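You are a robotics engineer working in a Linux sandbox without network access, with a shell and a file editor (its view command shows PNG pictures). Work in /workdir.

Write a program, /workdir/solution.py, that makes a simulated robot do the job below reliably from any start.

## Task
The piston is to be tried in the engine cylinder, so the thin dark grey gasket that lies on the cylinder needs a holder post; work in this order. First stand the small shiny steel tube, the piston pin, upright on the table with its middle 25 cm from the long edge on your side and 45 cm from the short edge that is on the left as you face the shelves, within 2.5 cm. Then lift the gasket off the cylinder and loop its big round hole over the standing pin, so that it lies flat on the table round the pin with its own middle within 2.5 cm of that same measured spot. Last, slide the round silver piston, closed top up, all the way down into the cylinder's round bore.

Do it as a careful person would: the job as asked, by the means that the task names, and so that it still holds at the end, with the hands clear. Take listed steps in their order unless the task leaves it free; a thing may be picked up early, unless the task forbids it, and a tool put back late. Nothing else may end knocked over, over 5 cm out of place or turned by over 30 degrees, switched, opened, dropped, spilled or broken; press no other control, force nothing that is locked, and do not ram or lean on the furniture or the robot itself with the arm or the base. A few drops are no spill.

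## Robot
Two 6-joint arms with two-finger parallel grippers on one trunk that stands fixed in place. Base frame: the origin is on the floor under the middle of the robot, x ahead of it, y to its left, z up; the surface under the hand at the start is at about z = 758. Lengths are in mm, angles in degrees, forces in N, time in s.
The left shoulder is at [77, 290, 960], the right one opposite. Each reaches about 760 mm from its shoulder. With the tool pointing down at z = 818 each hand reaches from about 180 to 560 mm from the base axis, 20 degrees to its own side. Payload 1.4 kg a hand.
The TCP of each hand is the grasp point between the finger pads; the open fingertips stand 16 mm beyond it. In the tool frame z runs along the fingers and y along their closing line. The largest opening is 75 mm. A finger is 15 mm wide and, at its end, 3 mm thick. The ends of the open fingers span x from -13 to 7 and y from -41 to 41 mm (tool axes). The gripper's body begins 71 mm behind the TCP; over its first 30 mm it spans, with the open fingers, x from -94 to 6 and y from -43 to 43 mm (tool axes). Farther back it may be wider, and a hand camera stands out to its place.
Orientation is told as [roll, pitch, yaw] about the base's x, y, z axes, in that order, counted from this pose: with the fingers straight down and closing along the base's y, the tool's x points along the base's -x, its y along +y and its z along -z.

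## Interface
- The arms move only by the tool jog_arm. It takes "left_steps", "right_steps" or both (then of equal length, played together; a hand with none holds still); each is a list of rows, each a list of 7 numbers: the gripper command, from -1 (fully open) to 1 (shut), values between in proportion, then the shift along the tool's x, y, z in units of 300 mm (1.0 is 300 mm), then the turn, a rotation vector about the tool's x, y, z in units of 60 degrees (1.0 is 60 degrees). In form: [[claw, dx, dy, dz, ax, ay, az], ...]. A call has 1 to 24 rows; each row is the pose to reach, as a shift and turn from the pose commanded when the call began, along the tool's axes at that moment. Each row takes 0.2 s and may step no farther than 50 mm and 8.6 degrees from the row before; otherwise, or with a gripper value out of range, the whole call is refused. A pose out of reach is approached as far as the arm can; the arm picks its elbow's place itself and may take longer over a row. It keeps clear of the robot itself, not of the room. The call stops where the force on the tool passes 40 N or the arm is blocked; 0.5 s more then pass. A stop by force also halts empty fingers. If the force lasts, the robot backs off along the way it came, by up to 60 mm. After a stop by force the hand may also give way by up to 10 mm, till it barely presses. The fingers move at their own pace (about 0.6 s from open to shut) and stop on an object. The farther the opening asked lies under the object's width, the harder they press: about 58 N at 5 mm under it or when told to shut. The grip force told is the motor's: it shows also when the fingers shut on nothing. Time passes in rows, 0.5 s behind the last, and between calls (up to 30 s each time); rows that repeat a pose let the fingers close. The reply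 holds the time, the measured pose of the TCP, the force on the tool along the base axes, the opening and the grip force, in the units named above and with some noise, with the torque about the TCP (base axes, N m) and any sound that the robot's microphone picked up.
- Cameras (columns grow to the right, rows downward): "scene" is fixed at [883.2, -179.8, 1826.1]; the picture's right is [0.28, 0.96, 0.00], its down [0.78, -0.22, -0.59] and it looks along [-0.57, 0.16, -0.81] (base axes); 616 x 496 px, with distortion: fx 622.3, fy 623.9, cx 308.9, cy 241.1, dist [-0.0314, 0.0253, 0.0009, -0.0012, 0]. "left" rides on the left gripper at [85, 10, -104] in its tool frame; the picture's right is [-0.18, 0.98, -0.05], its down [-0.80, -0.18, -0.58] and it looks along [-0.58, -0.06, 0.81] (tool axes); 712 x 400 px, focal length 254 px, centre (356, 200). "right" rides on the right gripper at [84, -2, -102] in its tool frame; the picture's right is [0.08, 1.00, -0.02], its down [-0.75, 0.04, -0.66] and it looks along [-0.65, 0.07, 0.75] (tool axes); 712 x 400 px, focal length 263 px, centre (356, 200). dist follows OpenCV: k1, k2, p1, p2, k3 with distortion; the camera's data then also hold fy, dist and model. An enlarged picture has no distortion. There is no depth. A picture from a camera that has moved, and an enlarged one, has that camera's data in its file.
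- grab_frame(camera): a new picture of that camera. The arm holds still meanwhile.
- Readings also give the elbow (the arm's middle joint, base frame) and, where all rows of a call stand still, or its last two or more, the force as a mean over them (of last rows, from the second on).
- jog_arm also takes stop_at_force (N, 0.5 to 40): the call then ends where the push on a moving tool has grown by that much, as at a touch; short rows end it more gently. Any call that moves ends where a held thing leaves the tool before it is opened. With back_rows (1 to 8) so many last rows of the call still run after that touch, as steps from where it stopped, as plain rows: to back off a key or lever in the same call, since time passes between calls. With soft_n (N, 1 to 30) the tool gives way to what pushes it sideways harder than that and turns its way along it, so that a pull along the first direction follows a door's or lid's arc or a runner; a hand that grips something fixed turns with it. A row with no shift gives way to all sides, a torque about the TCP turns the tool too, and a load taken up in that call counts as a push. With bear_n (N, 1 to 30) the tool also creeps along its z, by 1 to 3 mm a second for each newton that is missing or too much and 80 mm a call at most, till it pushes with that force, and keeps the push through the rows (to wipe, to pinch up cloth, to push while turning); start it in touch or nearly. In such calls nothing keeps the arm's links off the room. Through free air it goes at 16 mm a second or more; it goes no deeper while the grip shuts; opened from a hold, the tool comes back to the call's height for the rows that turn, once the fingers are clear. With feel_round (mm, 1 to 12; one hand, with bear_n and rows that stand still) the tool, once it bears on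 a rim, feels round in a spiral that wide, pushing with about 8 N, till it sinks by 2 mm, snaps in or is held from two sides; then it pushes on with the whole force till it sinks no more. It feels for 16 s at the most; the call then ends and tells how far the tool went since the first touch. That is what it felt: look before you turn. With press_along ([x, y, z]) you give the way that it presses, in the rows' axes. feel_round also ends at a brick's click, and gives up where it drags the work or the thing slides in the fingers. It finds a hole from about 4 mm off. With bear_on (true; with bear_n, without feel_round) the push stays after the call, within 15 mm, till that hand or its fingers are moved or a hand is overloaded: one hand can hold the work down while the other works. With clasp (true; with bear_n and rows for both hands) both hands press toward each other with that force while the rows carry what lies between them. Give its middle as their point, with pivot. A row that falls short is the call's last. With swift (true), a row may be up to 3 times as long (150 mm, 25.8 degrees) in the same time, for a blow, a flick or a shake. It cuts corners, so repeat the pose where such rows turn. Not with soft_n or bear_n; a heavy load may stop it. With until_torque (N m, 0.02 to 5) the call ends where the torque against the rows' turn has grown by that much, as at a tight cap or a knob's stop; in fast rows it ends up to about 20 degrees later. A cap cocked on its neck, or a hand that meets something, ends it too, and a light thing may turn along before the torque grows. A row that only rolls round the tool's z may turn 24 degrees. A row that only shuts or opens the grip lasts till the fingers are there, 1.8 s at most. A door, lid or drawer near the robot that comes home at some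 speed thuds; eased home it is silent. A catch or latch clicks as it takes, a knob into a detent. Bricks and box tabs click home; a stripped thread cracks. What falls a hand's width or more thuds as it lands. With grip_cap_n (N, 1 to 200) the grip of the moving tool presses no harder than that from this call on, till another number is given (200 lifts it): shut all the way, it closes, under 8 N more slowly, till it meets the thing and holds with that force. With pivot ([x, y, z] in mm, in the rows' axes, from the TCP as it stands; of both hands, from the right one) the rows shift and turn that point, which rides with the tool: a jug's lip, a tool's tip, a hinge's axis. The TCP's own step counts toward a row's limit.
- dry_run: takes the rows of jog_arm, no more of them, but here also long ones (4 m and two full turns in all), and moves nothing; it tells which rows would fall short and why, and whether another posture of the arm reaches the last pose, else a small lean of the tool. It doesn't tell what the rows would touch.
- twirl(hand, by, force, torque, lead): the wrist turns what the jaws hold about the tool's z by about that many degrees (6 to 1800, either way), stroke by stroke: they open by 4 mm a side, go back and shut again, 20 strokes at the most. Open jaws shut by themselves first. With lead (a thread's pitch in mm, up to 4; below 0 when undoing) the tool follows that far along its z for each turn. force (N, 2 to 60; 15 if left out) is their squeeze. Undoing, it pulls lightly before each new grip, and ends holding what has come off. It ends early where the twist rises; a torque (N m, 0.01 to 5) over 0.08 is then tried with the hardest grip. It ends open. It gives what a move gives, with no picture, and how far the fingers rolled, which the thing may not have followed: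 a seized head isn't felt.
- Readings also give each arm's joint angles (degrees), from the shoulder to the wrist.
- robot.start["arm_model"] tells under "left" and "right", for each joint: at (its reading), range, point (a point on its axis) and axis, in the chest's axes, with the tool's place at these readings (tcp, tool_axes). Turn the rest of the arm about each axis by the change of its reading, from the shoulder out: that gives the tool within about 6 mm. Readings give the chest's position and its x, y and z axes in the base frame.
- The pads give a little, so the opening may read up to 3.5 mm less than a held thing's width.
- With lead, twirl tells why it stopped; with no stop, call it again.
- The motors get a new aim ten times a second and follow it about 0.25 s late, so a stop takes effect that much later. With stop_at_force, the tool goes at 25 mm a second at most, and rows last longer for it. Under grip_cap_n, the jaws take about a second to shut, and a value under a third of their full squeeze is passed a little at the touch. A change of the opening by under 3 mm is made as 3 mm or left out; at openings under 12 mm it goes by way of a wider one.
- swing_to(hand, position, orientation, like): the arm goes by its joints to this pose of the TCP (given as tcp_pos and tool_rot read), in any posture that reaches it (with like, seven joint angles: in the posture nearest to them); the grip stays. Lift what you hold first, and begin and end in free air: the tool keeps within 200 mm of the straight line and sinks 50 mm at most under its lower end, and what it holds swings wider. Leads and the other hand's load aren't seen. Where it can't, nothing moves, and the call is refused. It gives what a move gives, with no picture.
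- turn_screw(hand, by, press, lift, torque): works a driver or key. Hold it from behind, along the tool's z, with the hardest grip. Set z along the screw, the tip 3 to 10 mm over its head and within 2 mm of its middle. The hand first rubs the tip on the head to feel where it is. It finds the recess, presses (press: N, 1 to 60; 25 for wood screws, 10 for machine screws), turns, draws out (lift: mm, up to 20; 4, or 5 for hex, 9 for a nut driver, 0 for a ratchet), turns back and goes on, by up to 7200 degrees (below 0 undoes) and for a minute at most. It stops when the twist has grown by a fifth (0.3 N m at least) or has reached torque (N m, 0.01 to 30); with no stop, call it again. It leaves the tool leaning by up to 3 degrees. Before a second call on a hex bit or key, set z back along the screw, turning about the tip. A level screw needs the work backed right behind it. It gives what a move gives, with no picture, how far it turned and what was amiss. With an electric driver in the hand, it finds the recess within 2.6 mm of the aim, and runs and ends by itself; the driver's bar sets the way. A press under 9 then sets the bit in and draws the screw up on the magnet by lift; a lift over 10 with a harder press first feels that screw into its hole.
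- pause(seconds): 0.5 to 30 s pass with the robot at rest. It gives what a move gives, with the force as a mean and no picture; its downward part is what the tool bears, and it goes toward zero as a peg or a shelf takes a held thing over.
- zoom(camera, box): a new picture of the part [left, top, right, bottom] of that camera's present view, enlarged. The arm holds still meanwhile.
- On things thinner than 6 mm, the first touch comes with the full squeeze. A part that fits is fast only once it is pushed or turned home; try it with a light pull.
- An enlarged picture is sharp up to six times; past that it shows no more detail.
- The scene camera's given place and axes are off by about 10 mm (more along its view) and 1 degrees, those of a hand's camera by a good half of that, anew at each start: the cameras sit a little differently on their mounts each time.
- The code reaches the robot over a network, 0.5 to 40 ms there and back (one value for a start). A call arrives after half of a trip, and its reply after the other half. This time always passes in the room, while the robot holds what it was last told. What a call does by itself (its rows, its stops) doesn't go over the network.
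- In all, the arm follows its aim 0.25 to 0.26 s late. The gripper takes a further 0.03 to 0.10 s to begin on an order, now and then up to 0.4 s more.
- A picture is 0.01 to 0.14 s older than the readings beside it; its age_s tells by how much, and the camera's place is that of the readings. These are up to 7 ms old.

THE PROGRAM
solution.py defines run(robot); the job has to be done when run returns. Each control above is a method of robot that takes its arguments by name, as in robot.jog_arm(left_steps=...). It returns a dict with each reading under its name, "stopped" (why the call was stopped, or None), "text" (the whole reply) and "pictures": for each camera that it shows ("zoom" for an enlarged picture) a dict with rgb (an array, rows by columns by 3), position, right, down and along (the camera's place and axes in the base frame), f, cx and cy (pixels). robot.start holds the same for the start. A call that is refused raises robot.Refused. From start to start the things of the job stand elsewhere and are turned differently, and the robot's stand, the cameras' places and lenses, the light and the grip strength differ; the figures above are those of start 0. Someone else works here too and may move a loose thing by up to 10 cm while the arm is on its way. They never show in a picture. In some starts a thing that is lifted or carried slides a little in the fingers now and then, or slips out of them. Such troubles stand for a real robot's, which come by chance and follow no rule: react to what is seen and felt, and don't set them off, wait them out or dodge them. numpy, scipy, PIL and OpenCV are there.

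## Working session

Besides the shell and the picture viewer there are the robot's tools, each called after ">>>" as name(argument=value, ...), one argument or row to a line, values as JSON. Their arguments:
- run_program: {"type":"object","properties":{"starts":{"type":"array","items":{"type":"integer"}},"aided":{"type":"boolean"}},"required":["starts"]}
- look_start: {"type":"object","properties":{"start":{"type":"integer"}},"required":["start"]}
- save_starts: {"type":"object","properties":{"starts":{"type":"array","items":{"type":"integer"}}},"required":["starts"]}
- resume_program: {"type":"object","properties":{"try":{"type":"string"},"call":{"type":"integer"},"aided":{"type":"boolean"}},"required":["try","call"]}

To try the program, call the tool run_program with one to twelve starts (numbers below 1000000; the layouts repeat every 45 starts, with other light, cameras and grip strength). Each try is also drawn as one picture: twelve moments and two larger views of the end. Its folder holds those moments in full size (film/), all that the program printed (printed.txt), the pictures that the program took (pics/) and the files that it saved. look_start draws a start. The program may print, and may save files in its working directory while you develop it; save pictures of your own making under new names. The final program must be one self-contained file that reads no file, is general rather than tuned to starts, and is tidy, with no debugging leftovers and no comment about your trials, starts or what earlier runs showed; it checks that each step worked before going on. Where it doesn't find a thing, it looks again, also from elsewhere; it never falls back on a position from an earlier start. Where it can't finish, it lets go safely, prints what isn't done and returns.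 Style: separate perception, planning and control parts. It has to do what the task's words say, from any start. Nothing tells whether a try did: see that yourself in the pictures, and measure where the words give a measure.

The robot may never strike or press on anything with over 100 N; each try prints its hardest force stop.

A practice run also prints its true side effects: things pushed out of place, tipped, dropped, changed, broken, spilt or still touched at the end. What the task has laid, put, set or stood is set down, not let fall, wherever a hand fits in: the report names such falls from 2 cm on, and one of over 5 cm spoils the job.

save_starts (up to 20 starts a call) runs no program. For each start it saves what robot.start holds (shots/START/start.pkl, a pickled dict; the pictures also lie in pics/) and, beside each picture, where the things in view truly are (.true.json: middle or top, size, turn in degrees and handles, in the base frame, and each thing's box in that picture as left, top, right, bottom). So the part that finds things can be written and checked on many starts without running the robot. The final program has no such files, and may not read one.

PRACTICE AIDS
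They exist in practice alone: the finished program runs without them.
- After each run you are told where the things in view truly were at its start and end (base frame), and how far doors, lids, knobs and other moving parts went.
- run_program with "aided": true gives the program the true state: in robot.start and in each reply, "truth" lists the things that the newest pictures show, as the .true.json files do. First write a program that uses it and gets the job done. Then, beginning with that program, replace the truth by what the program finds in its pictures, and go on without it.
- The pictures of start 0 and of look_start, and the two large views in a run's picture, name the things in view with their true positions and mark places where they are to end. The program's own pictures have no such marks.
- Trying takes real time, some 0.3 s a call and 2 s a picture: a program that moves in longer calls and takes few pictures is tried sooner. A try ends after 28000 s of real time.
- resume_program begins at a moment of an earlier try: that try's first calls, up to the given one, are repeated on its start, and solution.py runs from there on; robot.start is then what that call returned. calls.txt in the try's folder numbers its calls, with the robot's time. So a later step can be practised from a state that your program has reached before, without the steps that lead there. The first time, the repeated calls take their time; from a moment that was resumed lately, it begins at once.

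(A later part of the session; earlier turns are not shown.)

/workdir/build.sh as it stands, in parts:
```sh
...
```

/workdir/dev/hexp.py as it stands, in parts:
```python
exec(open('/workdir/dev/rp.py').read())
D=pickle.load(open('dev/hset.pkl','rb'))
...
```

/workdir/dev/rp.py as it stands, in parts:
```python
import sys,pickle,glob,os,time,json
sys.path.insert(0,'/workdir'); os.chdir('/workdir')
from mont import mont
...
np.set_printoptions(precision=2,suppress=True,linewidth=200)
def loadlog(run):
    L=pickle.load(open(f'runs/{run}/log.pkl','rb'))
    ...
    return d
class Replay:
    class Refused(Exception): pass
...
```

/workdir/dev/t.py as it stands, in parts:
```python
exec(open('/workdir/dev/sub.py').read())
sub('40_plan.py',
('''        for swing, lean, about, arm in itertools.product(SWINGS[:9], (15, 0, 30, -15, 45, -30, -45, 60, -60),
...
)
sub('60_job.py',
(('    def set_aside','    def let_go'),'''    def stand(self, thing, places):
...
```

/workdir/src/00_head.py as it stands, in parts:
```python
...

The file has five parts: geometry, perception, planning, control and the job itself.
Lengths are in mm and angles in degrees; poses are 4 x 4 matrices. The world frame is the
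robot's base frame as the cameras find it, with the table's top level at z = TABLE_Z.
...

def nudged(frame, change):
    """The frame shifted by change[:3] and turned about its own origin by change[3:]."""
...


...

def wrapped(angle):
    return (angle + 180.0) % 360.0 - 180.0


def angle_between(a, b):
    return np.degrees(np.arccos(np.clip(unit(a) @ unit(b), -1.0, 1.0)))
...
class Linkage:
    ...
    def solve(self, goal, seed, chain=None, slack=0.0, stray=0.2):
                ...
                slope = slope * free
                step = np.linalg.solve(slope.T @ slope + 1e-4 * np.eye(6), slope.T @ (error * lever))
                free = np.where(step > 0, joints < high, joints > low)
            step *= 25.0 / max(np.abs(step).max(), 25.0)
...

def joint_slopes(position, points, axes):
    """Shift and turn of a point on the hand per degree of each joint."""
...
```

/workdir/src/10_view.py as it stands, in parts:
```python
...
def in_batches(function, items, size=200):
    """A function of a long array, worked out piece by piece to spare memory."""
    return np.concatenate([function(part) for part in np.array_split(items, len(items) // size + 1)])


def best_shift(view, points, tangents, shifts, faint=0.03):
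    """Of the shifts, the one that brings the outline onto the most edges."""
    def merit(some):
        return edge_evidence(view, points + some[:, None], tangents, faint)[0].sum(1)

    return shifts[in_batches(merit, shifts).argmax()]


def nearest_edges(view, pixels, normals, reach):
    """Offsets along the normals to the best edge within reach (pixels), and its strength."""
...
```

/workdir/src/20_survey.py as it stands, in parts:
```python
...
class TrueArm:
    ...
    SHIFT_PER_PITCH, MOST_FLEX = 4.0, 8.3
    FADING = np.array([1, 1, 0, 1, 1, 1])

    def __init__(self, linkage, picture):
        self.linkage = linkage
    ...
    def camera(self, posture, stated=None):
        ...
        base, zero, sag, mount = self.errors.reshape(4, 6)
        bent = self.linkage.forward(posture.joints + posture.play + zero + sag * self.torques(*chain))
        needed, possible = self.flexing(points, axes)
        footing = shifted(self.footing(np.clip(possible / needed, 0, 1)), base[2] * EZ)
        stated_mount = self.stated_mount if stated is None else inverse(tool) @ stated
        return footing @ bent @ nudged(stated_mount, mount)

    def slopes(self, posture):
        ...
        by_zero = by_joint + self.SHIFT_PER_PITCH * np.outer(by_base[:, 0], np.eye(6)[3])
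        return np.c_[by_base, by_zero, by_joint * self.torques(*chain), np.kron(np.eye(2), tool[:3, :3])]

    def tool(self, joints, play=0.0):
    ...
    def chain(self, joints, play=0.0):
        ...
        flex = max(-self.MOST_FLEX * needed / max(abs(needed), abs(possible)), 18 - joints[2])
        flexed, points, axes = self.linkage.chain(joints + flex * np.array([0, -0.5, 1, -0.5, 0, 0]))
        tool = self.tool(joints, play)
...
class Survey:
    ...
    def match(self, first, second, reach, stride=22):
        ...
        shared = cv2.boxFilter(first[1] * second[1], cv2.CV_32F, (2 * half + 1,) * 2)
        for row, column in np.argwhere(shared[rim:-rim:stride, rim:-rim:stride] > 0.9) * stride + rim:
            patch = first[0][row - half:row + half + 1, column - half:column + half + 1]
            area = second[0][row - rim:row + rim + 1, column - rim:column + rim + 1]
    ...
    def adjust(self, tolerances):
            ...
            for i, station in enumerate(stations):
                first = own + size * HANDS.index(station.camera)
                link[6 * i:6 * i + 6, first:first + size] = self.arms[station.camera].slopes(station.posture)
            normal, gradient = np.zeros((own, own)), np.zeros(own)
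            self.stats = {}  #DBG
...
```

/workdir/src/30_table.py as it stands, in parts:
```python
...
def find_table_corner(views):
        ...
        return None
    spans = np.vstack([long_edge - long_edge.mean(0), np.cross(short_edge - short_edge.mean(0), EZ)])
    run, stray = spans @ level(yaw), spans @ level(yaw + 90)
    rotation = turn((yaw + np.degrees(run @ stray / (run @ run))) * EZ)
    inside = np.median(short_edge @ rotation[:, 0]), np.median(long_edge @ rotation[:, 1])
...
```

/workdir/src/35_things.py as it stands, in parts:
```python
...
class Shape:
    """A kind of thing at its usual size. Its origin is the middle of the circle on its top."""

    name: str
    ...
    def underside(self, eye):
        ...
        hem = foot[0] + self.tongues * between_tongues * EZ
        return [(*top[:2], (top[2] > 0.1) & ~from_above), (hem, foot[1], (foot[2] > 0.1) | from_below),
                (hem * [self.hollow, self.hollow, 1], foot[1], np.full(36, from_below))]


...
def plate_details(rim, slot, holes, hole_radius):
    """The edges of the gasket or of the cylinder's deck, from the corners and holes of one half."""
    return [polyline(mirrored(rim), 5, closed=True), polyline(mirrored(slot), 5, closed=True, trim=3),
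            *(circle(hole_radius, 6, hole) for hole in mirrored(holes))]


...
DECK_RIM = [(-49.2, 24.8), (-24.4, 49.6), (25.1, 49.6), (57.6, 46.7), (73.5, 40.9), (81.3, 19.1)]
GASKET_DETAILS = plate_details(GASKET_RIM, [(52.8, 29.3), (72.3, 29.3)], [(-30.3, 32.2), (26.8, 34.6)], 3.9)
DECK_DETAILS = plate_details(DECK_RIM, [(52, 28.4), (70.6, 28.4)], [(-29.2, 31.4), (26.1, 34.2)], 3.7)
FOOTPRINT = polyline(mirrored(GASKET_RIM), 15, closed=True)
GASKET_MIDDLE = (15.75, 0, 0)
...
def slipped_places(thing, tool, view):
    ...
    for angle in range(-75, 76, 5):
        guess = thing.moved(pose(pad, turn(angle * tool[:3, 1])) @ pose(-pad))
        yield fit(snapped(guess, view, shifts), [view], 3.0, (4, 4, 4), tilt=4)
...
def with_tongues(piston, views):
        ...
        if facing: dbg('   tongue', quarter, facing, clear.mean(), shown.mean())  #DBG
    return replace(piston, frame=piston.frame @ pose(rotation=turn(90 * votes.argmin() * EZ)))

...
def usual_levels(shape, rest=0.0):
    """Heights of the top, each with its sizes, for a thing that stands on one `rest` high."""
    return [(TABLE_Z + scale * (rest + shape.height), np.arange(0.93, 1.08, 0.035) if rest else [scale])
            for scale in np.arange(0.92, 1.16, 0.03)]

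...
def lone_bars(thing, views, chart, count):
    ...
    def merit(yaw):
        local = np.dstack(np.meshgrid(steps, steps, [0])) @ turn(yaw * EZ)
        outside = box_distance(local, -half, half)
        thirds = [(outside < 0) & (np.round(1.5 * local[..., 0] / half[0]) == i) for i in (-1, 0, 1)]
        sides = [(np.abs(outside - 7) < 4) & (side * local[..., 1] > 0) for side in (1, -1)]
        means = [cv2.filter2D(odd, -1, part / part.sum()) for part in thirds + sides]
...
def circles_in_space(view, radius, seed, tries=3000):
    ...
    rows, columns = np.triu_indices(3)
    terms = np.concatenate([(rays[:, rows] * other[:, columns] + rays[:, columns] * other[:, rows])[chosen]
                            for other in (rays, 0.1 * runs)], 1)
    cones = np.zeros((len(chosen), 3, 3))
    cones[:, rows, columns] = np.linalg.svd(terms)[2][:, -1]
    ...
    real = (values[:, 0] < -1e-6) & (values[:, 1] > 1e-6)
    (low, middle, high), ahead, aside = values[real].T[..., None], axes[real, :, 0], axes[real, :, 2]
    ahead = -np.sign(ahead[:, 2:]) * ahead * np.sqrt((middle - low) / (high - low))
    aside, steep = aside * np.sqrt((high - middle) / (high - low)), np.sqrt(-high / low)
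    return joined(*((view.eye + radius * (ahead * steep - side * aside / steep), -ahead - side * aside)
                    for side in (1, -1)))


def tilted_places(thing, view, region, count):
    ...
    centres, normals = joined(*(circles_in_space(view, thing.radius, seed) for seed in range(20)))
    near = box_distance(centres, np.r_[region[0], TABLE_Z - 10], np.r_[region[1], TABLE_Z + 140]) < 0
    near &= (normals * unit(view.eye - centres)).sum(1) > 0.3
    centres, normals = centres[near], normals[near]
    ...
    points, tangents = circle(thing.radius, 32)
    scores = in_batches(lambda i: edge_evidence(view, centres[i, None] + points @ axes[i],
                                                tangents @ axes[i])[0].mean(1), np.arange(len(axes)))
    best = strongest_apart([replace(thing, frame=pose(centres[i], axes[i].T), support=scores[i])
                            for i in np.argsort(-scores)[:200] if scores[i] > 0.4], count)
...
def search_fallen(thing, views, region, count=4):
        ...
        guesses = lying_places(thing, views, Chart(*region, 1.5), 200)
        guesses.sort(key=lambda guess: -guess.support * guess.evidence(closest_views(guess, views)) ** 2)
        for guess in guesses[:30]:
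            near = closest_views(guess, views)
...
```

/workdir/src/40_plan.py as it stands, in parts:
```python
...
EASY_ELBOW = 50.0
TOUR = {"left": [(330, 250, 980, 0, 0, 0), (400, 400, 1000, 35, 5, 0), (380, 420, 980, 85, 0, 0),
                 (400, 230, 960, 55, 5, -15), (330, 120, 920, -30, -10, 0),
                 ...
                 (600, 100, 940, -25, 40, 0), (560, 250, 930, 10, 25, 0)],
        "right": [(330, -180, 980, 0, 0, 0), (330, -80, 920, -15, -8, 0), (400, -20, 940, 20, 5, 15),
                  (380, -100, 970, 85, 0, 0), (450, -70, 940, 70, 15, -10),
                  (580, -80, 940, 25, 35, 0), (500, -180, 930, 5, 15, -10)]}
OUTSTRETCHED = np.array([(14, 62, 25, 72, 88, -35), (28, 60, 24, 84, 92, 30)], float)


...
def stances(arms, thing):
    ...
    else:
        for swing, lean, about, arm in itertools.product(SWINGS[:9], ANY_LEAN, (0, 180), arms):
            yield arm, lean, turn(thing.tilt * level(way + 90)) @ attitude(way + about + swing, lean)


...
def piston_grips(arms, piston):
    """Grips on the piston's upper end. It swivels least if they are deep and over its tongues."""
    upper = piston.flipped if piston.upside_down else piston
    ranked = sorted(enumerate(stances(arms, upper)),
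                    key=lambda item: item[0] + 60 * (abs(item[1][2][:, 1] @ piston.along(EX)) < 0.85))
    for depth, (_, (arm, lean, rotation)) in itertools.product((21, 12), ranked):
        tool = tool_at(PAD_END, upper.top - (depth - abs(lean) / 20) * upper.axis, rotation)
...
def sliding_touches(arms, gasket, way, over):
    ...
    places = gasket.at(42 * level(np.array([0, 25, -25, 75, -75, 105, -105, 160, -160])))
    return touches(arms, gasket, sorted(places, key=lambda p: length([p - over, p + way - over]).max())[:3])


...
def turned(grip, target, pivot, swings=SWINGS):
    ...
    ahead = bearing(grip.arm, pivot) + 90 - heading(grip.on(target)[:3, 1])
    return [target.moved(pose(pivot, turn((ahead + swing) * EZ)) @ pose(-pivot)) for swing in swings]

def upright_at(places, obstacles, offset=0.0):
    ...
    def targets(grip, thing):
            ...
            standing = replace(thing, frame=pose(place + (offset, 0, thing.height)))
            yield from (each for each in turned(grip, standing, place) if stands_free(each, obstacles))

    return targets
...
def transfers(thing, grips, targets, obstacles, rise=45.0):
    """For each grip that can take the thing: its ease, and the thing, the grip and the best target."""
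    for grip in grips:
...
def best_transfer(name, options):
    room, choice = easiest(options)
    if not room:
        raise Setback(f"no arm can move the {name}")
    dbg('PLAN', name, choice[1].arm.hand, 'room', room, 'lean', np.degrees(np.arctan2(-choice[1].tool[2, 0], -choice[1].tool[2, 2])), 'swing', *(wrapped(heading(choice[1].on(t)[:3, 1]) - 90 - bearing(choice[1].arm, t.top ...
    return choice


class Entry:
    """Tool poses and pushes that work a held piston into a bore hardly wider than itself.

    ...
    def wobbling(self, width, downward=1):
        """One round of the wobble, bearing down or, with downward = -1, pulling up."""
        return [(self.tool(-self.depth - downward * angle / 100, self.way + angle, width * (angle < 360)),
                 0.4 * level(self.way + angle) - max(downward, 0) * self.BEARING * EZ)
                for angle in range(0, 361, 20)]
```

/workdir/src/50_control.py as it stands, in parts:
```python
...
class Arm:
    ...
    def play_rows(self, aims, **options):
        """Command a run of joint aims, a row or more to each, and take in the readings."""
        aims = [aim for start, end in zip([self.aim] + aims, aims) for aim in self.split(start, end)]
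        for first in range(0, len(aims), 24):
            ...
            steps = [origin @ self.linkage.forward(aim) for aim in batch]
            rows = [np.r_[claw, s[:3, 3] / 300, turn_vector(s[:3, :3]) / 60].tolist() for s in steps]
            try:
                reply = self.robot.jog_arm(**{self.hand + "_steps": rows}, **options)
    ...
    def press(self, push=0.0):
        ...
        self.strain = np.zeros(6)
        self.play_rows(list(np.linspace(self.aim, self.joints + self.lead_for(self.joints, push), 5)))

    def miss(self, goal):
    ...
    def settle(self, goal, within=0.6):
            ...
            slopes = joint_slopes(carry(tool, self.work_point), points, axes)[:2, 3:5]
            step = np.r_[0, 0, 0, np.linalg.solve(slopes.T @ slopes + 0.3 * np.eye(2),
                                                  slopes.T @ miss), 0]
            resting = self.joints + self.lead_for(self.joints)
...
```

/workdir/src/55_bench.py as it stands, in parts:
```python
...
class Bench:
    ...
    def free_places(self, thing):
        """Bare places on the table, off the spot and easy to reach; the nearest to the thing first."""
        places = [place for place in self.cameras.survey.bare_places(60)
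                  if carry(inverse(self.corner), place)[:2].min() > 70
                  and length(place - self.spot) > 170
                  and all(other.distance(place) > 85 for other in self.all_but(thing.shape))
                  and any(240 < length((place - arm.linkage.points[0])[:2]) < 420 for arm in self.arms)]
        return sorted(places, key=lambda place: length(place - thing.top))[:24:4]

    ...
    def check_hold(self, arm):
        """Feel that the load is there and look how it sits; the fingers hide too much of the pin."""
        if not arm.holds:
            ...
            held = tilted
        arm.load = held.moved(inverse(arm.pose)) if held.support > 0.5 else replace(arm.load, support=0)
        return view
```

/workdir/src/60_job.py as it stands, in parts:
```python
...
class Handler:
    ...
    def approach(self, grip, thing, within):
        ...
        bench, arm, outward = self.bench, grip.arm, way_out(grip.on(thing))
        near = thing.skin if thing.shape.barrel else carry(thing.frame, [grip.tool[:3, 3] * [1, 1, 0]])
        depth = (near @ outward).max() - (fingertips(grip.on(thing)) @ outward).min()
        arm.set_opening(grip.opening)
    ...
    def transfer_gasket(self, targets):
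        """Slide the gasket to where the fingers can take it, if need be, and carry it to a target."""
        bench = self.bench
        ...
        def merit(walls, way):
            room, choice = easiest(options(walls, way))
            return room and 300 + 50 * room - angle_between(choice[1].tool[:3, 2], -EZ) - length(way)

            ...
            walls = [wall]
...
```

```bash
cd /workdir && python3 - <<'EOF'
exec(open('dev/sub.py').read())
sub('00_head.py',
('''The file has five parts: geometry, perception, planning, control and the job itself.
''','''The parts of this file are geometry, perception, planning and control; the bench, which keeps
track of what is where; and the job itself.
'''),
('''def wrapped(angle):
    return (angle + 180.0) % 360.0 - 180.0


''','''wrapped = lambda angle: (angle + 180.0) % 360.0 - 180.0  #DBG
'''),
('''def nudged(frame, change):''','''def turn_about(pivot, vector):
    """The motion that turns things by a rotation vector about a pivot."""
    return pose(pivot, turn(vector)) @ pose(-pivot)


def nudged(frame, change):'''),
('''                step = np.linalg.solve(slope.T @ slope + 1e-4 * np.eye(6), slope.T @ (error * lever))
''','''                step = damped_step(slope, error * lever, 1e-4)
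'''),
('''def joint_slopes(''','''def damped_step(slopes, error, damping):
    """The change of the unknowns that best takes out the error, by damped least squares."""
    return np.linalg.solve(slopes.T @ slopes + damping * np.eye(slopes.shape[1]), slopes.T @ error)


def joint_slopes('''),
)
sub('10_view.py',
('''    return np.concatenate([function(part) for part in np.array_split(items, len(items) // size + 1)])
''','''    parts = np.array_split(items, len(items) // size + 1)
    return np.concatenate([function(part) for part in parts])
'''))
sub('20_survey.py',
('''        bent = self.linkage.forward(posture.joints + posture.play + zero + sag * self.torques(*chain))
''','''        joints = posture.joints + posture.play + zero + sag * self.torques(*chain)
'''),
("footing @ bent @ nudged","footing @ self.linkage.forward(joints) @ nudged"),
('''        return np.c_[by_base, by_zero, by_joint * self.torques(*chain), np.kron(np.eye(2), tool[:3, :3])]
''','''        by_sag, by_mount = by_joint * self.torques(*chain), np.kron(np.eye(2), tool[:3, :3])
        return np.c_[by_base, by_zero, by_sag, by_mount]
'''),
("joints + flex * np.array([0, -0.5, 1, -0.5, 0, 0]))","joints + flex * self.FLEX)"),
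('''    FADING = np.array([1, 1, 0, 1, 1, 1])
''','''    FADING = np.array([1, 1, 0, 1, 1, 1])
    FLEX = np.array([0, -0.5, 1, -0.5, 0, 0])
'''),
('''        for row, column in np.argwhere(shared[rim:-rim:stride, rim:-rim:stride] > 0.9) * stride + rim:
''','''        inner = slice(rim, -rim, stride)
        for row, column in np.argwhere(shared[inner, inner] > 0.9) * stride + rim:
'''),
('''                first = own + size * HANDS.index(station.camera)
                link[6 * i:6 * i + 6, first:first + size] = self.arms[station.camera].slopes(station.posture)
''','''                arm, first = self.arms[station.camera], own + size * HANDS.index(station.camera)
                link[6 * i:6 * i + 6, first:first + size] = arm.slopes(station.posture)
'''),
)
sub('30_table.py',
('''    spans = np.vstack([long_edge - long_edge.mean(0), np.cross(short_edge - short_edge.mean(0), EZ)])
''','''    spans = np.vstack([long_edge - long_edge.mean(0),
                       np.cross(short_edge - short_edge.mean(0), EZ)])
'''))
sub('35_things.py',
('''    """A kind of thing at its usual size. Its origin is the middle of the circle on its top."""
''','''    """A kind of thing at its usual size. Its origin is the middle of the circles on its top.

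    Circles are radii, and details are the top's other edges. The top looks the same after a turn
    by `symmetry`. The weight is in N. A barrel has a hollow (as a share of its radius), and may
    have grooves (depths of their edges) and two tongues at its foot (their length).
    """
'''),
('''        return [(*top[:2], (top[2] > 0.1) & ~from_above), (hem, foot[1], (foot[2] > 0.1) | from_below),
''','''        return [(*top[:2], (top[2] > 0.1) & ~from_above),
                (hem, foot[1], (foot[2] > 0.1) | from_below),
'''),
('''    return [polyline(mirrored(rim), 5, closed=True), polyline(mirrored(slot), 5, closed=True, trim=3),
''','''    return [polyline(mirrored(rim), 5, closed=True),
            polyline(mirrored(slot), 5, closed=True, trim=3),
'''),
('''(72.3, 29.3)], [(-30.3''','''(72.3, 29.3)],
                               [(-30.3'''),
('''(70.6, 28.4)], [(-29.2''','''(70.6, 28.4)],
                             [(-29.2'''),
('''    return [(TABLE_Z + scale * (rest + shape.height), np.arange(0.93, 1.08, 0.035) if rest else [scale])
''','''    any_size = np.arange(0.93, 1.08, 0.035)
    return [(TABLE_Z + scale * (rest + shape.height), any_size if rest else [scale])
'''),
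('''        outside = box_distance(local, -half, half)
        thirds = [(outside < 0) & (np.round(1.5 * local[..., 0] / half[0]) == i) for i in (-1, 0, 1)]
''','''        outside, third = box_distance(local, -half, half), np.round(1.5 * local[..., 0] / half[0])
        thirds = [(outside < 0) & (third == i) for i in (-1, 0, 1)]
'''),
('''    terms = np.concatenate([(rays[:, rows] * other[:, columns] + rays[:, columns] * other[:, rows])[chosen]
                            for other in (rays, 0.1 * runs)], 1)
''','''    products = [rays[:, rows] * other[:, columns] + rays[:, columns] * other[:, rows]
                for other in (rays, 0.1 * runs)]
    terms = np.concatenate([product[chosen] for product in products], 1)
'''),
('''    (low, middle, high), ahead, aside = values[real].T[..., None], axes[real, :, 0], axes[real, :, 2]
''','''    low, middle, high = values[real].T[..., None]
    ahead, aside = axes[real, :, 0], axes[real, :, 2]
'''),
('''    return joined(*((view.eye + radius * (ahead * steep - side * aside / steep), -ahead - side * aside)
                    for side in (1, -1)))
''','''    return joined(*((view.eye + radius * (ahead * steep - side / steep), -ahead - side)
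                    for side in (aside, -aside)))
'''),
('''    near = box_distance(centres, np.r_[region[0], TABLE_Z - 10], np.r_[region[1], TABLE_Z + 140]) < 0
''','''    low, high = np.r_[region[0], TABLE_Z - 10], np.r_[region[1], TABLE_Z + 140]
    near = box_distance(centres, low, high) < 0
'''),
('''    scores = in_batches(lambda i: edge_evidence(view, centres[i, None] + points @ axes[i],
                                                tangents @ axes[i])[0].mean(1), np.arange(len(axes)))
''','''
    def merit(some):
        rims = centres[some, None] + points @ axes[some]
        return edge_evidence(view, rims, tangents @ axes[some])[0].mean(1)

    scores = in_batches(merit, np.arange(len(axes)))
'''),
('''        guesses.sort(key=lambda guess: -guess.support * guess.evidence(closest_views(guess, views)) ** 2)
''','''        guesses.sort(key=lambda one: -one.support * one.evidence(closest_views(one, views)) ** 2)
'''),
("replace(piston, frame=piston.frame @ pose(rotation=turn(90 * votes.argmin() * EZ)))","piston.spun(90 * votes.argmin())"),
)
sub('40_plan.py',
('''TOUR = {"left"''','''# Rows of x, y, z, yaw, lean and side for the tool, and then of joint angles.
TOUR = {"left"'''),
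('''        "right": [(330, -180, 980, 0, 0, 0), (330, -80, 920, -15, -8, 0), (400, -20, 940, 20, 5, 15),
                  (380, -100, 970, 85, 0, 0), (450, -70, 940, 70, 15, -10),
                  (580, -80, 940, 25, 35, 0), (500, -180, 930, 5, 15, -10)]}
''','''        "right": [(330, -180, 980, 0, 0, 0), (330, -80, 920, -15, -8, 0),
                  (400, -20, 940, 20, 5, 15), (380, -100, 970, 85, 0, 0),
                  (450, -70, 940, 70, 15, -10), (580, -80, 940, 25, 35, 0),
                  (500, -180, 930, 5, 15, -10)]}
'''),
('''        for swing, lean, about, arm in itertools.product(SWINGS[:9], ANY_LEAN, (0, 180), arms):
            yield arm, lean, turn(thing.tilt * level(way + 90)) @ attitude(way + about + swing, lean)
''','''        tipping = turn(thing.tilt * level(way + 90))
        for swing, lean, about, arm in itertools.product(SWINGS[:9], ANY_LEAN, (0, 180), arms):
            yield arm, lean, tipping @ attitude(way + about + swing, lean)
'''),
('''    upper = piston.flipped if piston.upside_down else piston
    ranked = sorted(enumerate(stances(arms, upper)),
                    key=lambda item: item[0] + 60 * (abs(item[1][2][:, 1] @ piston.along(EX)) < 0.85))
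''','''    def rank(numbered_stance):
        number, (_, _, rotation) = numbered_stance
        return number + 60 * (abs(rotation[:, 1] @ piston.along(EX)) < 0.85)

    upper = piston.flipped if piston.upside_down else piston
    ranked = sorted(enumerate(stances(arms, upper)), key=rank)
'''),
('''    return touches(arms, gasket, sorted(places, key=lambda p: length([p - over, p + way - over]).max())[:3])
''','''    places = sorted(places, key=lambda place: length([place - over, place + way - over]).max())
    return touches(arms, gasket, places[:3])
'''),
("pose(pivot, turn((ahead + swing) * EZ)) @ pose(-pivot)","turn_about(pivot, (ahead + swing) * EZ)"),
('''turned(grip, standing, place) if stands_free(each, obstacles))''','''turned(grip, standing, place)
                        if stands_free(each, obstacles))'''),
("For each grip that can take the thing: its ease, and the thing, the grip and the best target.","For each grip that can take the thing: its ease, and (thing, grip, best target)."),
('''        return [(self.tool(-self.depth - downward * angle / 100, self.way + angle, width * (angle < 360)),
                 0.4 * level(self.way + angle) - max(downward, 0) * self.BEARING * EZ)
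                for angle in range(0, 361, 20)]
''','''        course = []
        for angle in range(0, 361, 20):
            way, tilt = self.way + angle, width * (angle < 360)
            push = 0.4 * level(way) - max(downward, 0) * self.BEARING * EZ
            course.append((self.tool(-self.depth - downward * angle / 100, way, tilt), push))
        return course
'''),
)
sub('35_things.py',("pose(pad, turn(angle * tool[:3, 1])) @ pose(-pad)","turn_about(pad, angle * tool[:3, 1])"))
sub('50_control.py',
("for start, end in zip([self.aim] + aims, aims) for aim in self.split(start, end)]","for ends in zip([self.aim] + aims, aims) for aim in self.split(*ends)]"),
('''            rows = [np.r_[claw, s[:3, 3] / 300, turn_vector(s[:3, :3]) / 60].tolist() for s in steps]
''','''            rows = [np.r_[claw, step[:3, 3] / 300, turn_vector(step[:3, :3]) / 60].tolist()
                    for step in steps]
'''),
('''        self.play_rows(list(np.linspace(self.aim, self.joints + self.lead_for(self.joints, push), 5)))
''','''        pressing = self.joints + self.lead_for(self.joints, push)
        self.play_rows(list(np.linspace(self.aim, pressing, 5)))
'''),
('''np.r_[0, 0, 0, np.linalg.solve(slopes.T @ slopes + 0.3 * np.eye(2),
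                                                  slopes.T @ miss), 0]''','''np.r_[0, 0, 0, damped_step(slopes, miss, 0.3), 0]'''),
)
sub('55_bench.py',
("Bare places on the table, off the spot and easy to reach; the nearest to the thing first.","Bare places on the table, off the spot and easy to reach, the nearest first."),
('''        places = [place for place in self.cameras.survey.bare_places(60)
                  if carry(inverse(self.corner), place)[:2].min() > 70
                  and length(place - self.spot) > 170
                  and all(other.distance(place) > 85 for other in self.all_but(thing.shape))
                  and any(240 < length((place - arm.linkage.points[0])[:2]) < 420 for arm in self.arms)]
''','''        def suits(place):
            spans = [length((place - arm.linkage.points[0])[:2]) for arm in self.arms]
            return (carry(inverse(self.corner), place)[:2].min() > 70
                    and length(place - self.spot) > 170
                    and all(other.distance(place) > 85 for other in self.all_but(thing.shape))
                    and any(240 < span < 420 for span in spans))

        places = filter(suits, self.cameras.survey.bare_places(60))
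'''),
("Feel that the load is there and look how it sits; the fingers hide too much of the pin.","Feel that the load is there, and look how it sits unless the fingers hide it."),
('''        arm.load = held.moved(inverse(arm.pose)) if held.support > 0.5 else replace(arm.load, support=0)
''','''        made_out = held.support > 0.5
        arm.load = held.moved(inverse(arm.pose)) if made_out else replace(arm.load, support=0)
'''),
)
sub('60_job.py',
('''        near = thing.skin if thing.shape.barrel else carry(thing.frame, [grip.tool[:3, 3] * [1, 1, 0]])
''','''        under_tool = carry(thing.frame, [grip.tool[:3, 3] * [1, 1, 0]])
        near = thing.skin if thing.shape.barrel else under_tool
'''),
("Slide the gasket to where the fingers can take it, if need be, and carry it to a target.","Slide the gasket to where the fingers can take it, and carry it to a target."),
('''            return room and 300 + 50 * room - angle_between(choice[1].tool[:3, 2], -EZ) - length(way)
''','''            if not room:
                return 0.0
            return 300 + 50 * room - angle_between(choice[1].tool[:3, 2], -EZ) - length(way)

        def free(way):
            return all(stands_free(gasket.moved(pose(part)), bench.all_but(GASKET))
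                       for part in np.linspace(way / 4, way, 4))
'''),
('''max((180, 135, -135), key=lambda wall''','''max((180, 135, -135),
                       key=lambda wall'''),
('''            ways = [way for way in ways if all(stands_free(gasket.moved(pose(part)), bench.all_but(GASKET))
                                               for part in np.linspace(way / 4, way, 4))]
            way = max(ways, key=lambda way: merit(walls, way) or -way[0], default=-40 * EX)
''','''            way = max(filter(free, ways), default=-40 * EX,
                      key=lambda way: merit(walls, way) or -way[0])
'''),
('''    finally:
        job.finish()
''','''    except Exception as error:
        print(f"Stopped by an unforeseen error: {error!r}.")
        dbg(_tb.format_exc())  #DBG
    job.finish()
'''),
)
EOF
./build.sh final; awk 'length>100' solution.py
cat > dev/same.py <<'EOF'
# replay a logged run through the final solution.py and compare its calls
import sys,pickle,glob,os,cv2,numpy as np
os.chdir('/workdir'); sys.path.insert(0,'/workdir')
import solution
src=open('dev/rp.py').read(); exec(src[src.index('def loadlog'):src.index('class Replay')])
class R:
    class Refused(Exception): pass
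    def __init__(s,run): s.L=loadlog(run); s.i=0; s.start=withrgb(s.L[0][2]); s.worst=0
    def __getattr__(s,name):
        def f(**kw):
            s.i+=1; n,k,d=s.L[s.i]
            if n!=name or set(k)!=set(kw): print('DIFF',s.i,n,name); os._exit(1)
            for a in kw:
                if not isinstance(kw[a],str):
                    if np.shape(kw[a])!=np.shape(k[a]): print('SHAPE',s.i,s.worst,flush=True); os._exit(1)
                    s.worst=max(s.worst,np.abs(np.array(kw[a])-k[a]).max())
            return dict(withrgb(d),text='')
        return f
for run in sys.argv[1:]:
    r=R(run); solution.run(r); print(run,r.i,len(r.L)-1,r.worst,flush=True)
EOF
(python3 dev/same.py 054_start141 & python3 dev/same.py 054_start143; wait)
```

```text
2517 solution.py
The job is done.
054_start141 236 236 1.2501322459862463e-11
Setback: the piston is not where it was.
The job is done.
054_start143 252 252 1.898557325892211e-11
```

>>> run_program(
  starts=[30,31,32,33,34,35,36,37,38,39,40,41],
  aided=false,
)

```text
start 30: the program ran to its end; ended at 509 s after 239 calls; force stops 0; side effects: none; picture: runs/055_start30/film.png
truly, at the start (base frame, mm): wrist pin middle [534.0, -26.0, 775.0], turned -134.0 degrees; folding table top top [668.0, -277.0, 753.0], turned -94.0 degrees; steel head gasket middle [436.0, -93.0, 826.0], turned -94.0 degrees; piston middle [256.0, -105.0, 773.0], turned 94.0 degrees; engine cylinder middle [437.0, -81.0, 789.0], turned -94.0 degrees; short socket middle [628.0, -374.0, 767.0], turned -85.0 degrees
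truly, at the end (base frame, mm): wrist pin middle [490.0, 193.0, 775.0], turned -73.0 degrees; folding table top top [668.0, -277.0, 753.0], turned -94.0 degrees; steel head gasket middle [493.0, 195.0, 753.0], turned 31.0 degrees; piston middle [436.0, -78.0, 773.0], turned 107.0 degrees; cylinder bore top [436.0, -78.0, 753.0], turned -105.0 degrees; small torque wrench setting grip middle [536.0, -657.0, 769.0], turned to 0.0 degrees (shut 0.0, open 270.0)
truly, parts that move: small torque wrench setting grip turns from 0 (shut) to 270 (open) degrees: 0 at the start, 0 to 0 on the way, 0 at the end
Setback: the piston is not where it was.
The job is done.

start 31: the program ran to its end; ended at 421 s after 204 calls; force stops 0; side effects: none; picture: runs/055_start31/film.png
truly, at the start (base frame, mm): wrist pin middle [671.0, 26.0, 778.0], turned -147.0 degrees; folding table top top [655.0, -335.0, 756.0], turned -94.0 degrees; steel head gasket middle [632.0, -164.0, 829.0], turned -94.0 degrees; piston middle [515.0, -35.0, 777.0], turned 49.0 degrees; engine cylinder middle [632.0, -152.0, 792.0], turned -94.0 degrees
truly, at the end (base frame, mm): wrist pin middle [480.0, 134.0, 778.0], turned -145.0 degrees; folding table top top [655.0, -335.0, 756.0], turned -94.0 degrees; steel head gasket middle [482.0, 132.0, 757.0], turned -69.0 degrees; piston middle [629.0, -151.0, 777.0], turned 47.0 degrees; short socket middle [563.0, -494.0, 770.0], turned -39.0 degrees; small torque wrench setting grip middle [522.0, -714.0, 773.0], turned to 0.0 degrees (shut 0.0, open 270.0); steel rule middle [595.0, -483.0, 757.0], turned -124.0 degrees
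truly, parts that move: small torque wrench setting grip turns from 0 (shut) to 270 (open) degrees: 0 at the start, 0 to 0 on the way, 0 at the end
The job is done.

start 32: the program ran to its end; ended at 444 s after 209 calls; force stops 0; side effects: none; picture: runs/055_start32/film.png
truly, at the start (base frame, mm): wrist pin middle [566.0, 260.0, 783.0], turned 43.0 degrees; folding table top top [595.0, -255.0, 761.0], turned -92.0 degrees; steel head gasket middle [466.0, -47.0, 833.0], turned -92.0 degrees; piston middle [320.0, 76.0, 781.0], turned 128.0 degrees; cylinder bore top [466.0, -32.0, 761.0], turned -104.0 degrees; engine cylinder middle [466.0, -36.0, 796.0], turned -92.0 degrees; cylinder stud middle [558.0, 538.0, 765.0], turned -89.0 degrees; cylinder stud middle [559.0, 578.0, 765.0], turned -93.0 degrees; cylinder stud middle [565.0, 557.0, 765.0], turned -91.0 degrees; cylinder stud middle [566.0, 597.0, 765.0], turned -95.0 degrees
truly, at the end (base frame, mm): wrist pin middle [398.0, 208.0, 783.0], turned 31.0 degrees; folding table top top [595.0, -255.0, 761.0], turned -92.0 degrees; steel head gasket middle [400.0, 211.0, 762.0], turned 30.0 degrees; piston middle [463.0, -35.0, 781.0], turned 129.0 degrees; cylinder bore top [463.0, -35.0, 761.0], turned -99.0 degrees; small torque wrench setting grip middle [477.0, -638.0, 778.0], turned to 0.0 degrees (shut 0.0, open 270.0); steel rule middle [511.0, -447.0, 762.0], turned -174.0 degrees; short socket middle [518.0, -421.0, 775.0], turned -118.0 degrees; can lid middle [632.0, -380.0, 943.0], turned -17.0 degrees; small ratchet middle [579.0, -478.0, 771.0], turned -163.0 degrees; taper punch middle [578.0, -558.0, 768.0], turned 115.0 degrees; parts cleaner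 can middle [632.0, -380.0, 851.0], turned -17.0 degrees
truly, parts that move: small torque wrench setting grip turns from 0 (shut) to 270 (open) degrees: 0 at the start, 0 to 0 on the way, 0 at the end
The job is done.

start 33: the program ran to its end; ended at 442 s after 205 calls; force stops 0; side effects: none; picture: runs/055_start33/film.png
truly, at the start (base frame, mm): 
truly, at the end (base frame, mm): 
The job is done.

start 34: the program ran to its end; ended at 532 s after 254 calls; force stops 0; side effects: none; picture: runs/055_start34/film.png
truly, at the start (base frame, mm): 
truly, at the end (base frame, mm): 
Setback: the piston has slid in the fingers.
The job is done.

start 35: the program ran to its end; ended at 638 s after 296 calls; force stops 0; side effects: none; picture: runs/055_start35/film.png
truly, at the start (base frame, mm): wrist pin middle [478.0, 117.0, 778.0], turned 85.0 degrees; folding table top top [582.0, -355.0, 754.0], turned -95.0 degrees; steel head gasket middle [352.0, -163.0, 829.0], turned -95.0 degrees; piston middle [205.0, -111.0, 775.0], turned 25.0 degrees; engine cylinder middle [353.0, -152.0, 791.0], turned -95.0 degrees; cylinder stud middle [595.0, 440.0, 758.0], turned -92.0 degrees; cylinder stud middle [598.0, 478.0, 758.0], turned -96.0 degrees; cylinder stud middle [602.0, 457.0, 758.0], turned -94.0 degrees; cylinder stud middle [606.0, 496.0, 758.0], turned -98.0 degrees; short socket middle [505.0, -512.0, 768.0], turned -54.0 degrees; head nut middle [600.0, -70.0, 758.0], turned -126.0 degrees; parts cleaner can middle [611.0, -482.0, 844.0], turned -20.0 degrees; head nut middle [575.0, -24.0, 758.0], turned -55.0 degrees; steel rule middle [513.0, -532.0, 755.0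], turned 177.0 degrees; spark plug middle [661.0, 263.0, 837.0], turned -7.0 degrees; head nut middle [625.0, -28.0, 758.0], turned -13.0 degrees
truly, at the end (base frame, mm): wrist pin middle [415.0, 118.0, 778.0], turned 80.0 degrees; folding table top top [582.0, -355.0, 754.0], turned -95.0 degrees; steel head gasket middle [412.0, 116.0, 754.0], turned -117.0 degrees; piston middle [205.0, -111.0, 775.0], turned 25.0 degrees; short socket middle [505.0, -512.0, 768.0], turned -54.0 degrees; can lid middle [611.0, -482.0, 936.0], turned -20.0 degrees; steel rule middle [513.0, -532.0, 755.0], turned 177.0 degrees; engine cylinder middle [353.0, -152.0, 791.0], turned -95.0 degrees; small torque wrench setting grip middle [440.0, -730.0, 770.0], turned to 0.0 degrees (shut 0.0, open 270.0); small ratchet middle [552.0, -577.0, 763.0], turned -166.0 degrees; parts cleaner can middle [611.0, -482.0, 844.0], turned -20.0 degrees; taper punch middle [546.0, -657.0, 761.0], turned 111.0 degrees; cylinder stud middle [595.0, 440.0, 758.0], turned -92.0 degrees
truly, parts that move: small torque wrench setting grip turns from 0 (shut) to 270 (open) degrees: 0 at the start, 0 to 0 on the way, 0 at the end
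Setback: the piston is not where it was.
Setback: the piston is not where it was.
Setback: the piston is not where it was.
Setback: the piston is not where it was.
Setback: the piston is not where it was.
Not done: slide the piston into the bore.

start 36: the program ran to its end; ended at 423 s after 204 calls; force stops 0; side effects: none; picture: runs/055_start36/film.png
truly, at the start (base frame, mm): wrist pin middle [462.0, 89.0, 784.0], turned -136.0 degrees; steel head gasket middle [529.0, -66.0, 836.0], turned -85.0 degrees; piston middle [364.0, 65.0, 781.0], turned -136.0 degrees; engine cylinder middle [528.0, -54.0, 797.0], turned -85.0 degrees; cylinder stud middle [520.0, 557.0, 764.0], turned -82.0 degrees
truly, at the end (base frame, mm): wrist pin middle [396.0, 214.0, 784.0], turned -122.0 degrees; folding table top top [640.0, -227.0, 760.0], turned -85.0 degrees; steel head gasket middle [395.0, 208.0, 760.0], turned -105.0 degrees; piston middle [526.0, -50.0, 781.0], turned -129.0 degrees; cylinder bore top [526.0, -50.0, 760.0], turned -95.0 degrees; cylinder stud middle [520.0, 557.0, 764.0], turned -82.0 degrees; cylinder stud middle [516.0, 596.0, 764.0], turned -86.0 degrees; cylinder stud middle [524.0, 578.0, 764.0], turned -84.0 degrees; cylinder stud middle [521.0, 617.0, 764.0], turned -88.0 degrees; steel rule middle [542.0, -390.0, 761.0], turned 154.0 degrees; small torque wrench setting grip middle [563.0, -621.0, 776.0], turned to 0.0 degrees (shut 0.0, open 270.0)
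truly, parts that move: small torque wrench setting grip turns from 0 (shut) to 270 (open) degrees: 0 at the start, 0 to 0 on the way, 0 at the end
The job is done.

start 37: the program ran to its end; ended at 420 s after 196 calls; force stops 0; side effects: none; picture: runs/055_start37/film.png
truly, at the start (base frame, mm): wrist pin middle [517.0, 109.0, 781.0], turned -126.0 degrees; folding table top top [634.0, -310.0, 758.0], turned -92.0 degrees; steel head gasket middle [508.0, -92.0, 830.0], turned -92.0 degrees; piston middle [262.0, 11.0, 778.0], turned 64.0 degrees; engine cylinder middle [508.0, -80.0, 794.0], turned -92.0 degrees; cylinder stud middle [606.0, 483.0, 762.0], turned -89.0 degrees; short socket middle [575.0, -399.0, 772.0], turned -105.0 degrees
truly, at the end (base frame, mm): wrist pin middle [443.0, 154.0, 781.0], turned -127.0 degrees; folding table top top [634.0, -310.0, 758.0], turned -92.0 degrees; steel head gasket middle [444.0, 149.0, 759.0], turned -110.0 degrees; piston middle [506.0, -76.0, 778.0], turned 35.0 degrees; cylinder bore top [506.0, -76.0, 759.0], turned -103.0 degrees; steel rule middle [537.0, -512.0, 759.0], turned -140.0 degrees; small torque wrench setting grip middle [512.0, -693.0, 775.0], turned to 0.0 degrees (shut 0.0, open 270.0); short socket middle [575.0, -399.0, 772.0], turned -105.0 degrees; can lid middle [669.0, -436.0, 941.0], turned -17.0 degrees
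truly, parts that move: small torque wrench setting grip turns from 0 (shut) to 270 (open) degrees: 0 at the start, 0 to 0 on the way, 0 at the end
The job is done.

start 38: the program ran to its end; ended at 505 s after 232 calls; force stops 0; side effects: none; picture: runs/055_start38/film.png
truly, at the start (base frame, mm): wrist pin middle [710.0, -106.0, 789.0], turned -143.0 degrees; folding table top top [588.0, -345.0, 765.0], turned -96.0 degrees; steel head gasket middle [521.0, -168.0, 834.0], turned -96.0 degrees; piston middle [403.0, -116.0, 784.0], turned -178.0 degrees; engine cylinder middle [522.0, -156.0, 799.0], turned -96.0 degrees; short socket middle [519.0, -434.0, 779.0], turned -64.0 degrees; can lid middle [615.0, -473.0, 947.0], turned -21.0 degrees; parts cleaner can middle [615.0, -473.0, 855.0], turned -21.0 degrees; steel rule middle [463.0, -557.0, 766.0], turned -165.0 degrees
truly, at the end (base frame, mm): wrist pin middle [426.0, 134.0, 789.0], turned -149.0 degrees; folding table top top [588.0, -345.0, 765.0], turned -96.0 degrees; steel head gasket middle [430.0, 132.0, 765.0], turned 0.0 degrees; piston middle [522.0, -156.0, 784.0], turned 171.0 degrees; steel rule middle [463.0, -557.0, 766.0], turned -165.0 degrees; short socket middle [519.0, -434.0, 779.0], turned -64.0 degrees; can lid middle [615.0, -473.0, 947.0], turned -21.0 degrees; small torque wrench setting grip middle [442.0, -719.0, 782.0], turned to 0.0 degrees (shut 0.0, open 270.0); small ratchet middle [556.0, -567.0, 775.0], turned -167.0 degrees; parts cleaner can middle [615.0, -473.0, 855.0], turned -21.0 degrees; taper punch middle [549.0, -647.0, 772.0], turned 111.0 degrees
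truly, parts that move: small torque wrench setting grip turns from 0 (shut) to 270 (open) degrees: 0 at the start, 0 to 0 on the way, 0 at the end
The job is done.

start 39: the program ran to its end; ended at 422 s after 201 calls; force stops 0; side effects: none; picture: runs/055_start39/film.png
truly, at the start (base frame, mm): wrist pin middle [575.0, 156.0, 788.0], turned -158.0 degrees; folding table top top [665.0, -255.0, 767.0], turned -88.0 degrees; steel head gasket middle [564.0, -89.0, 839.0], turned -88.0 degrees; piston middle [397.0, -179.0, 787.0], turned -167.0 degrees; cylinder bore top [563.0, -73.0, 767.0], turned -100.0 degrees; engine cylinder middle [563.0, -77.0, 803.0], turned -88.0 degrees
truly, at the end (base frame, mm): wrist pin middle [440.0, 194.0, 788.0], turned -158.0 degrees; folding table top top [665.0, -255.0, 767.0], turned -88.0 degrees; steel head gasket middle [439.0, 189.0, 768.0], turned -106.0 degrees; piston middle [559.0, -73.0, 787.0], turned -168.0 degrees; cylinder bore top [559.0, -73.0, 767.0], turned -102.0 degrees; cylinder stud middle [576.0, 535.0, 771.0], turned -85.0 degrees; small torque wrench setting grip middle [573.0, -645.0, 784.0], turned to 0.0 degrees (shut 0.0, open 270.0)
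truly, parts that move: small torque wrench setting grip turns from 0 (shut) to 270 (open) degrees: 0 at the start, 0 to 0 on the way, 0 at the end
The job is done.

start 40: the program ran to its end; ended at 208 s after 90 calls; force stops 0; side effects: none; picture: runs/055_start40/film.png
truly, at the start (base frame, mm): wrist pin middle [687.0, -102.0, 781.0], turned 129.0 degrees; steel head gasket middle [591.0, -171.0, 830.0], turned -93.0 degrees; piston middle [476.0, -272.0, 778.0], turned 163.0 degrees; engine cylinder middle [591.0, -159.0, 794.0], turned -93.0 degrees; short socket middle [582.0, -447.0, 772.0], turned -138.0 degrees; can lid middle [695.0, -470.0, 941.0], turned -18.0 degrees
truly, at the end (base frame, mm): wrist pin middle [687.0, -102.0, 781.0], turned 129.0 degrees; folding table top top [661.0, -344.0, 758.0], turned -93.0 degrees; steel head gasket middle [591.0, -171.0, 830.0], turned -93.0 degrees; piston middle [476.0, -272.0, 778.0], turned 163.0 degrees; cylinder bore top [592.0, -156.0, 759.0], turned -105.0 degrees; short socket middle [582.0, -447.0, 772.0], turned -138.0 degrees; steel rule middle [580.0, -545.0, 759.0], turned -160.0 degrees
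Setback: no arm can move the pin.
Setback: no arm can move the pin.
Setback: no arm can move the pin.
Setback: no arm can move the pin.
Setback: no arm can move the pin.
Not done: stand the pin on the spot; loop the gasket over the pin; slide the piston into the bore.

start 41: the program ran to its end; ended at 225 s after 90 calls; force stops 0; side effects: none; picture: runs/055_start41/film.png
truly, at the start (base frame, mm): wrist pin middle [764.0, -98.0, 787.0], turned -176.0 degrees; folding table top top [599.0, -402.0, 765.0], turned -96.0 degrees; steel head gasket middle [565.0, -228.0, 840.0], turned -96.0 degrees; piston middle [376.0, -235.0, 786.0], turned 18.0 degrees; engine cylinder middle [567.0, -216.0, 802.0], turned -96.0 degrees; short socket middle [497.0, -540.0, 779.0], turned -88.0 degrees; can lid middle [625.0, -530.0, 947.0], turned -21.0 degrees; parts cleaner can middle [625.0, -530.0, 855.0], turned -21.0 degrees
truly, at the end (base frame, mm): 
Setback: no arm can move the pin.
Setback: no arm can move the pin.
Setback: no arm can move the pin.
Setback: no arm can move the pin.
Setback: no arm can move the pin.
Not done: stand the pin on the spot; loop the gasket over the pin; slide the piston into the bore.
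```

View /workdir/runs/055_start41/film.png

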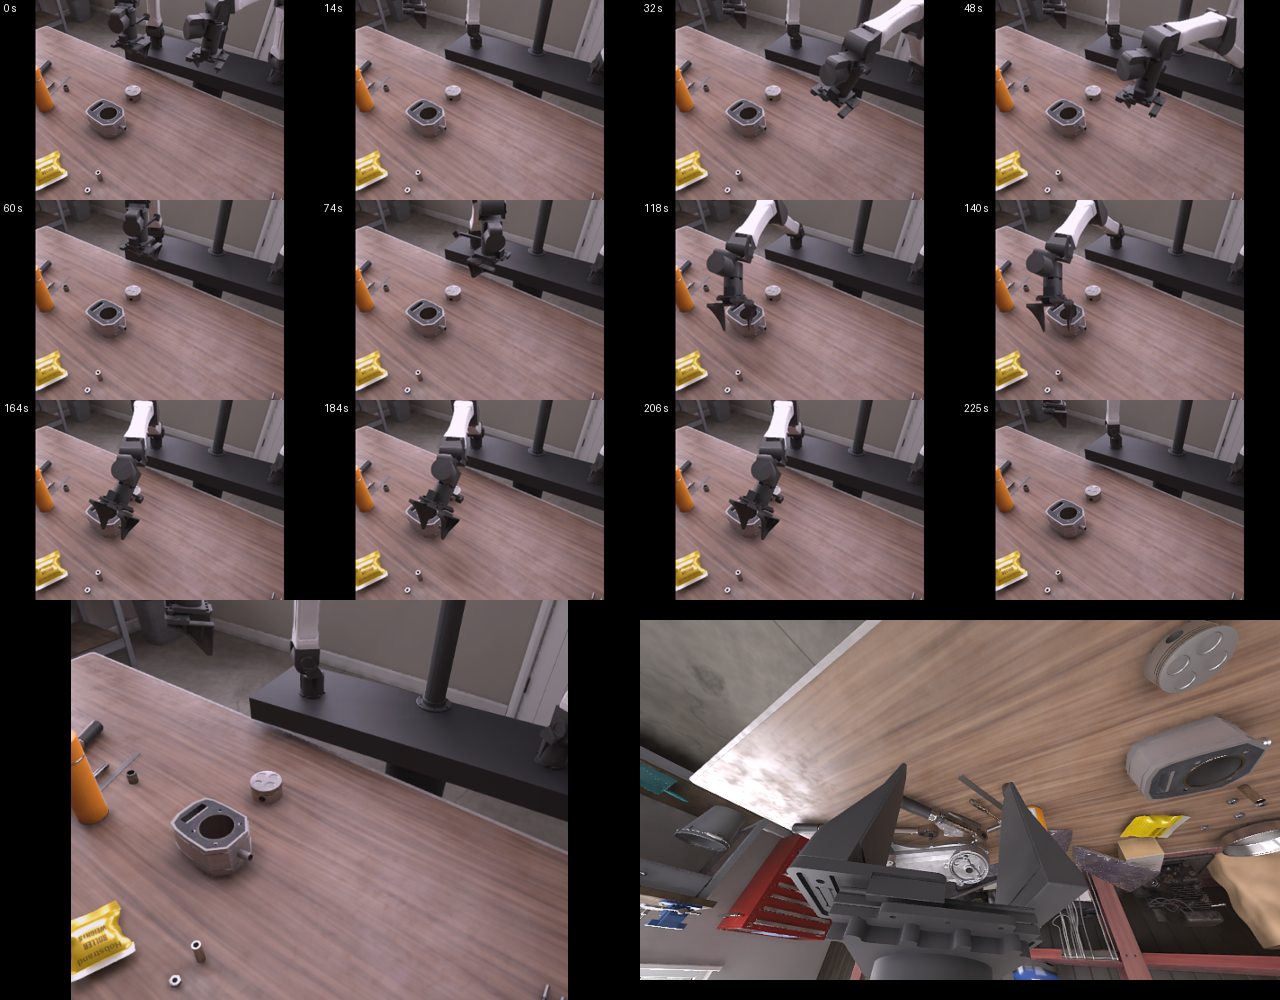

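```bash
cd /workdir && cp solution.py final_v1.py && cp -r src src_old11 && ./build.sh dev
```

```text
2587 solution.py
```

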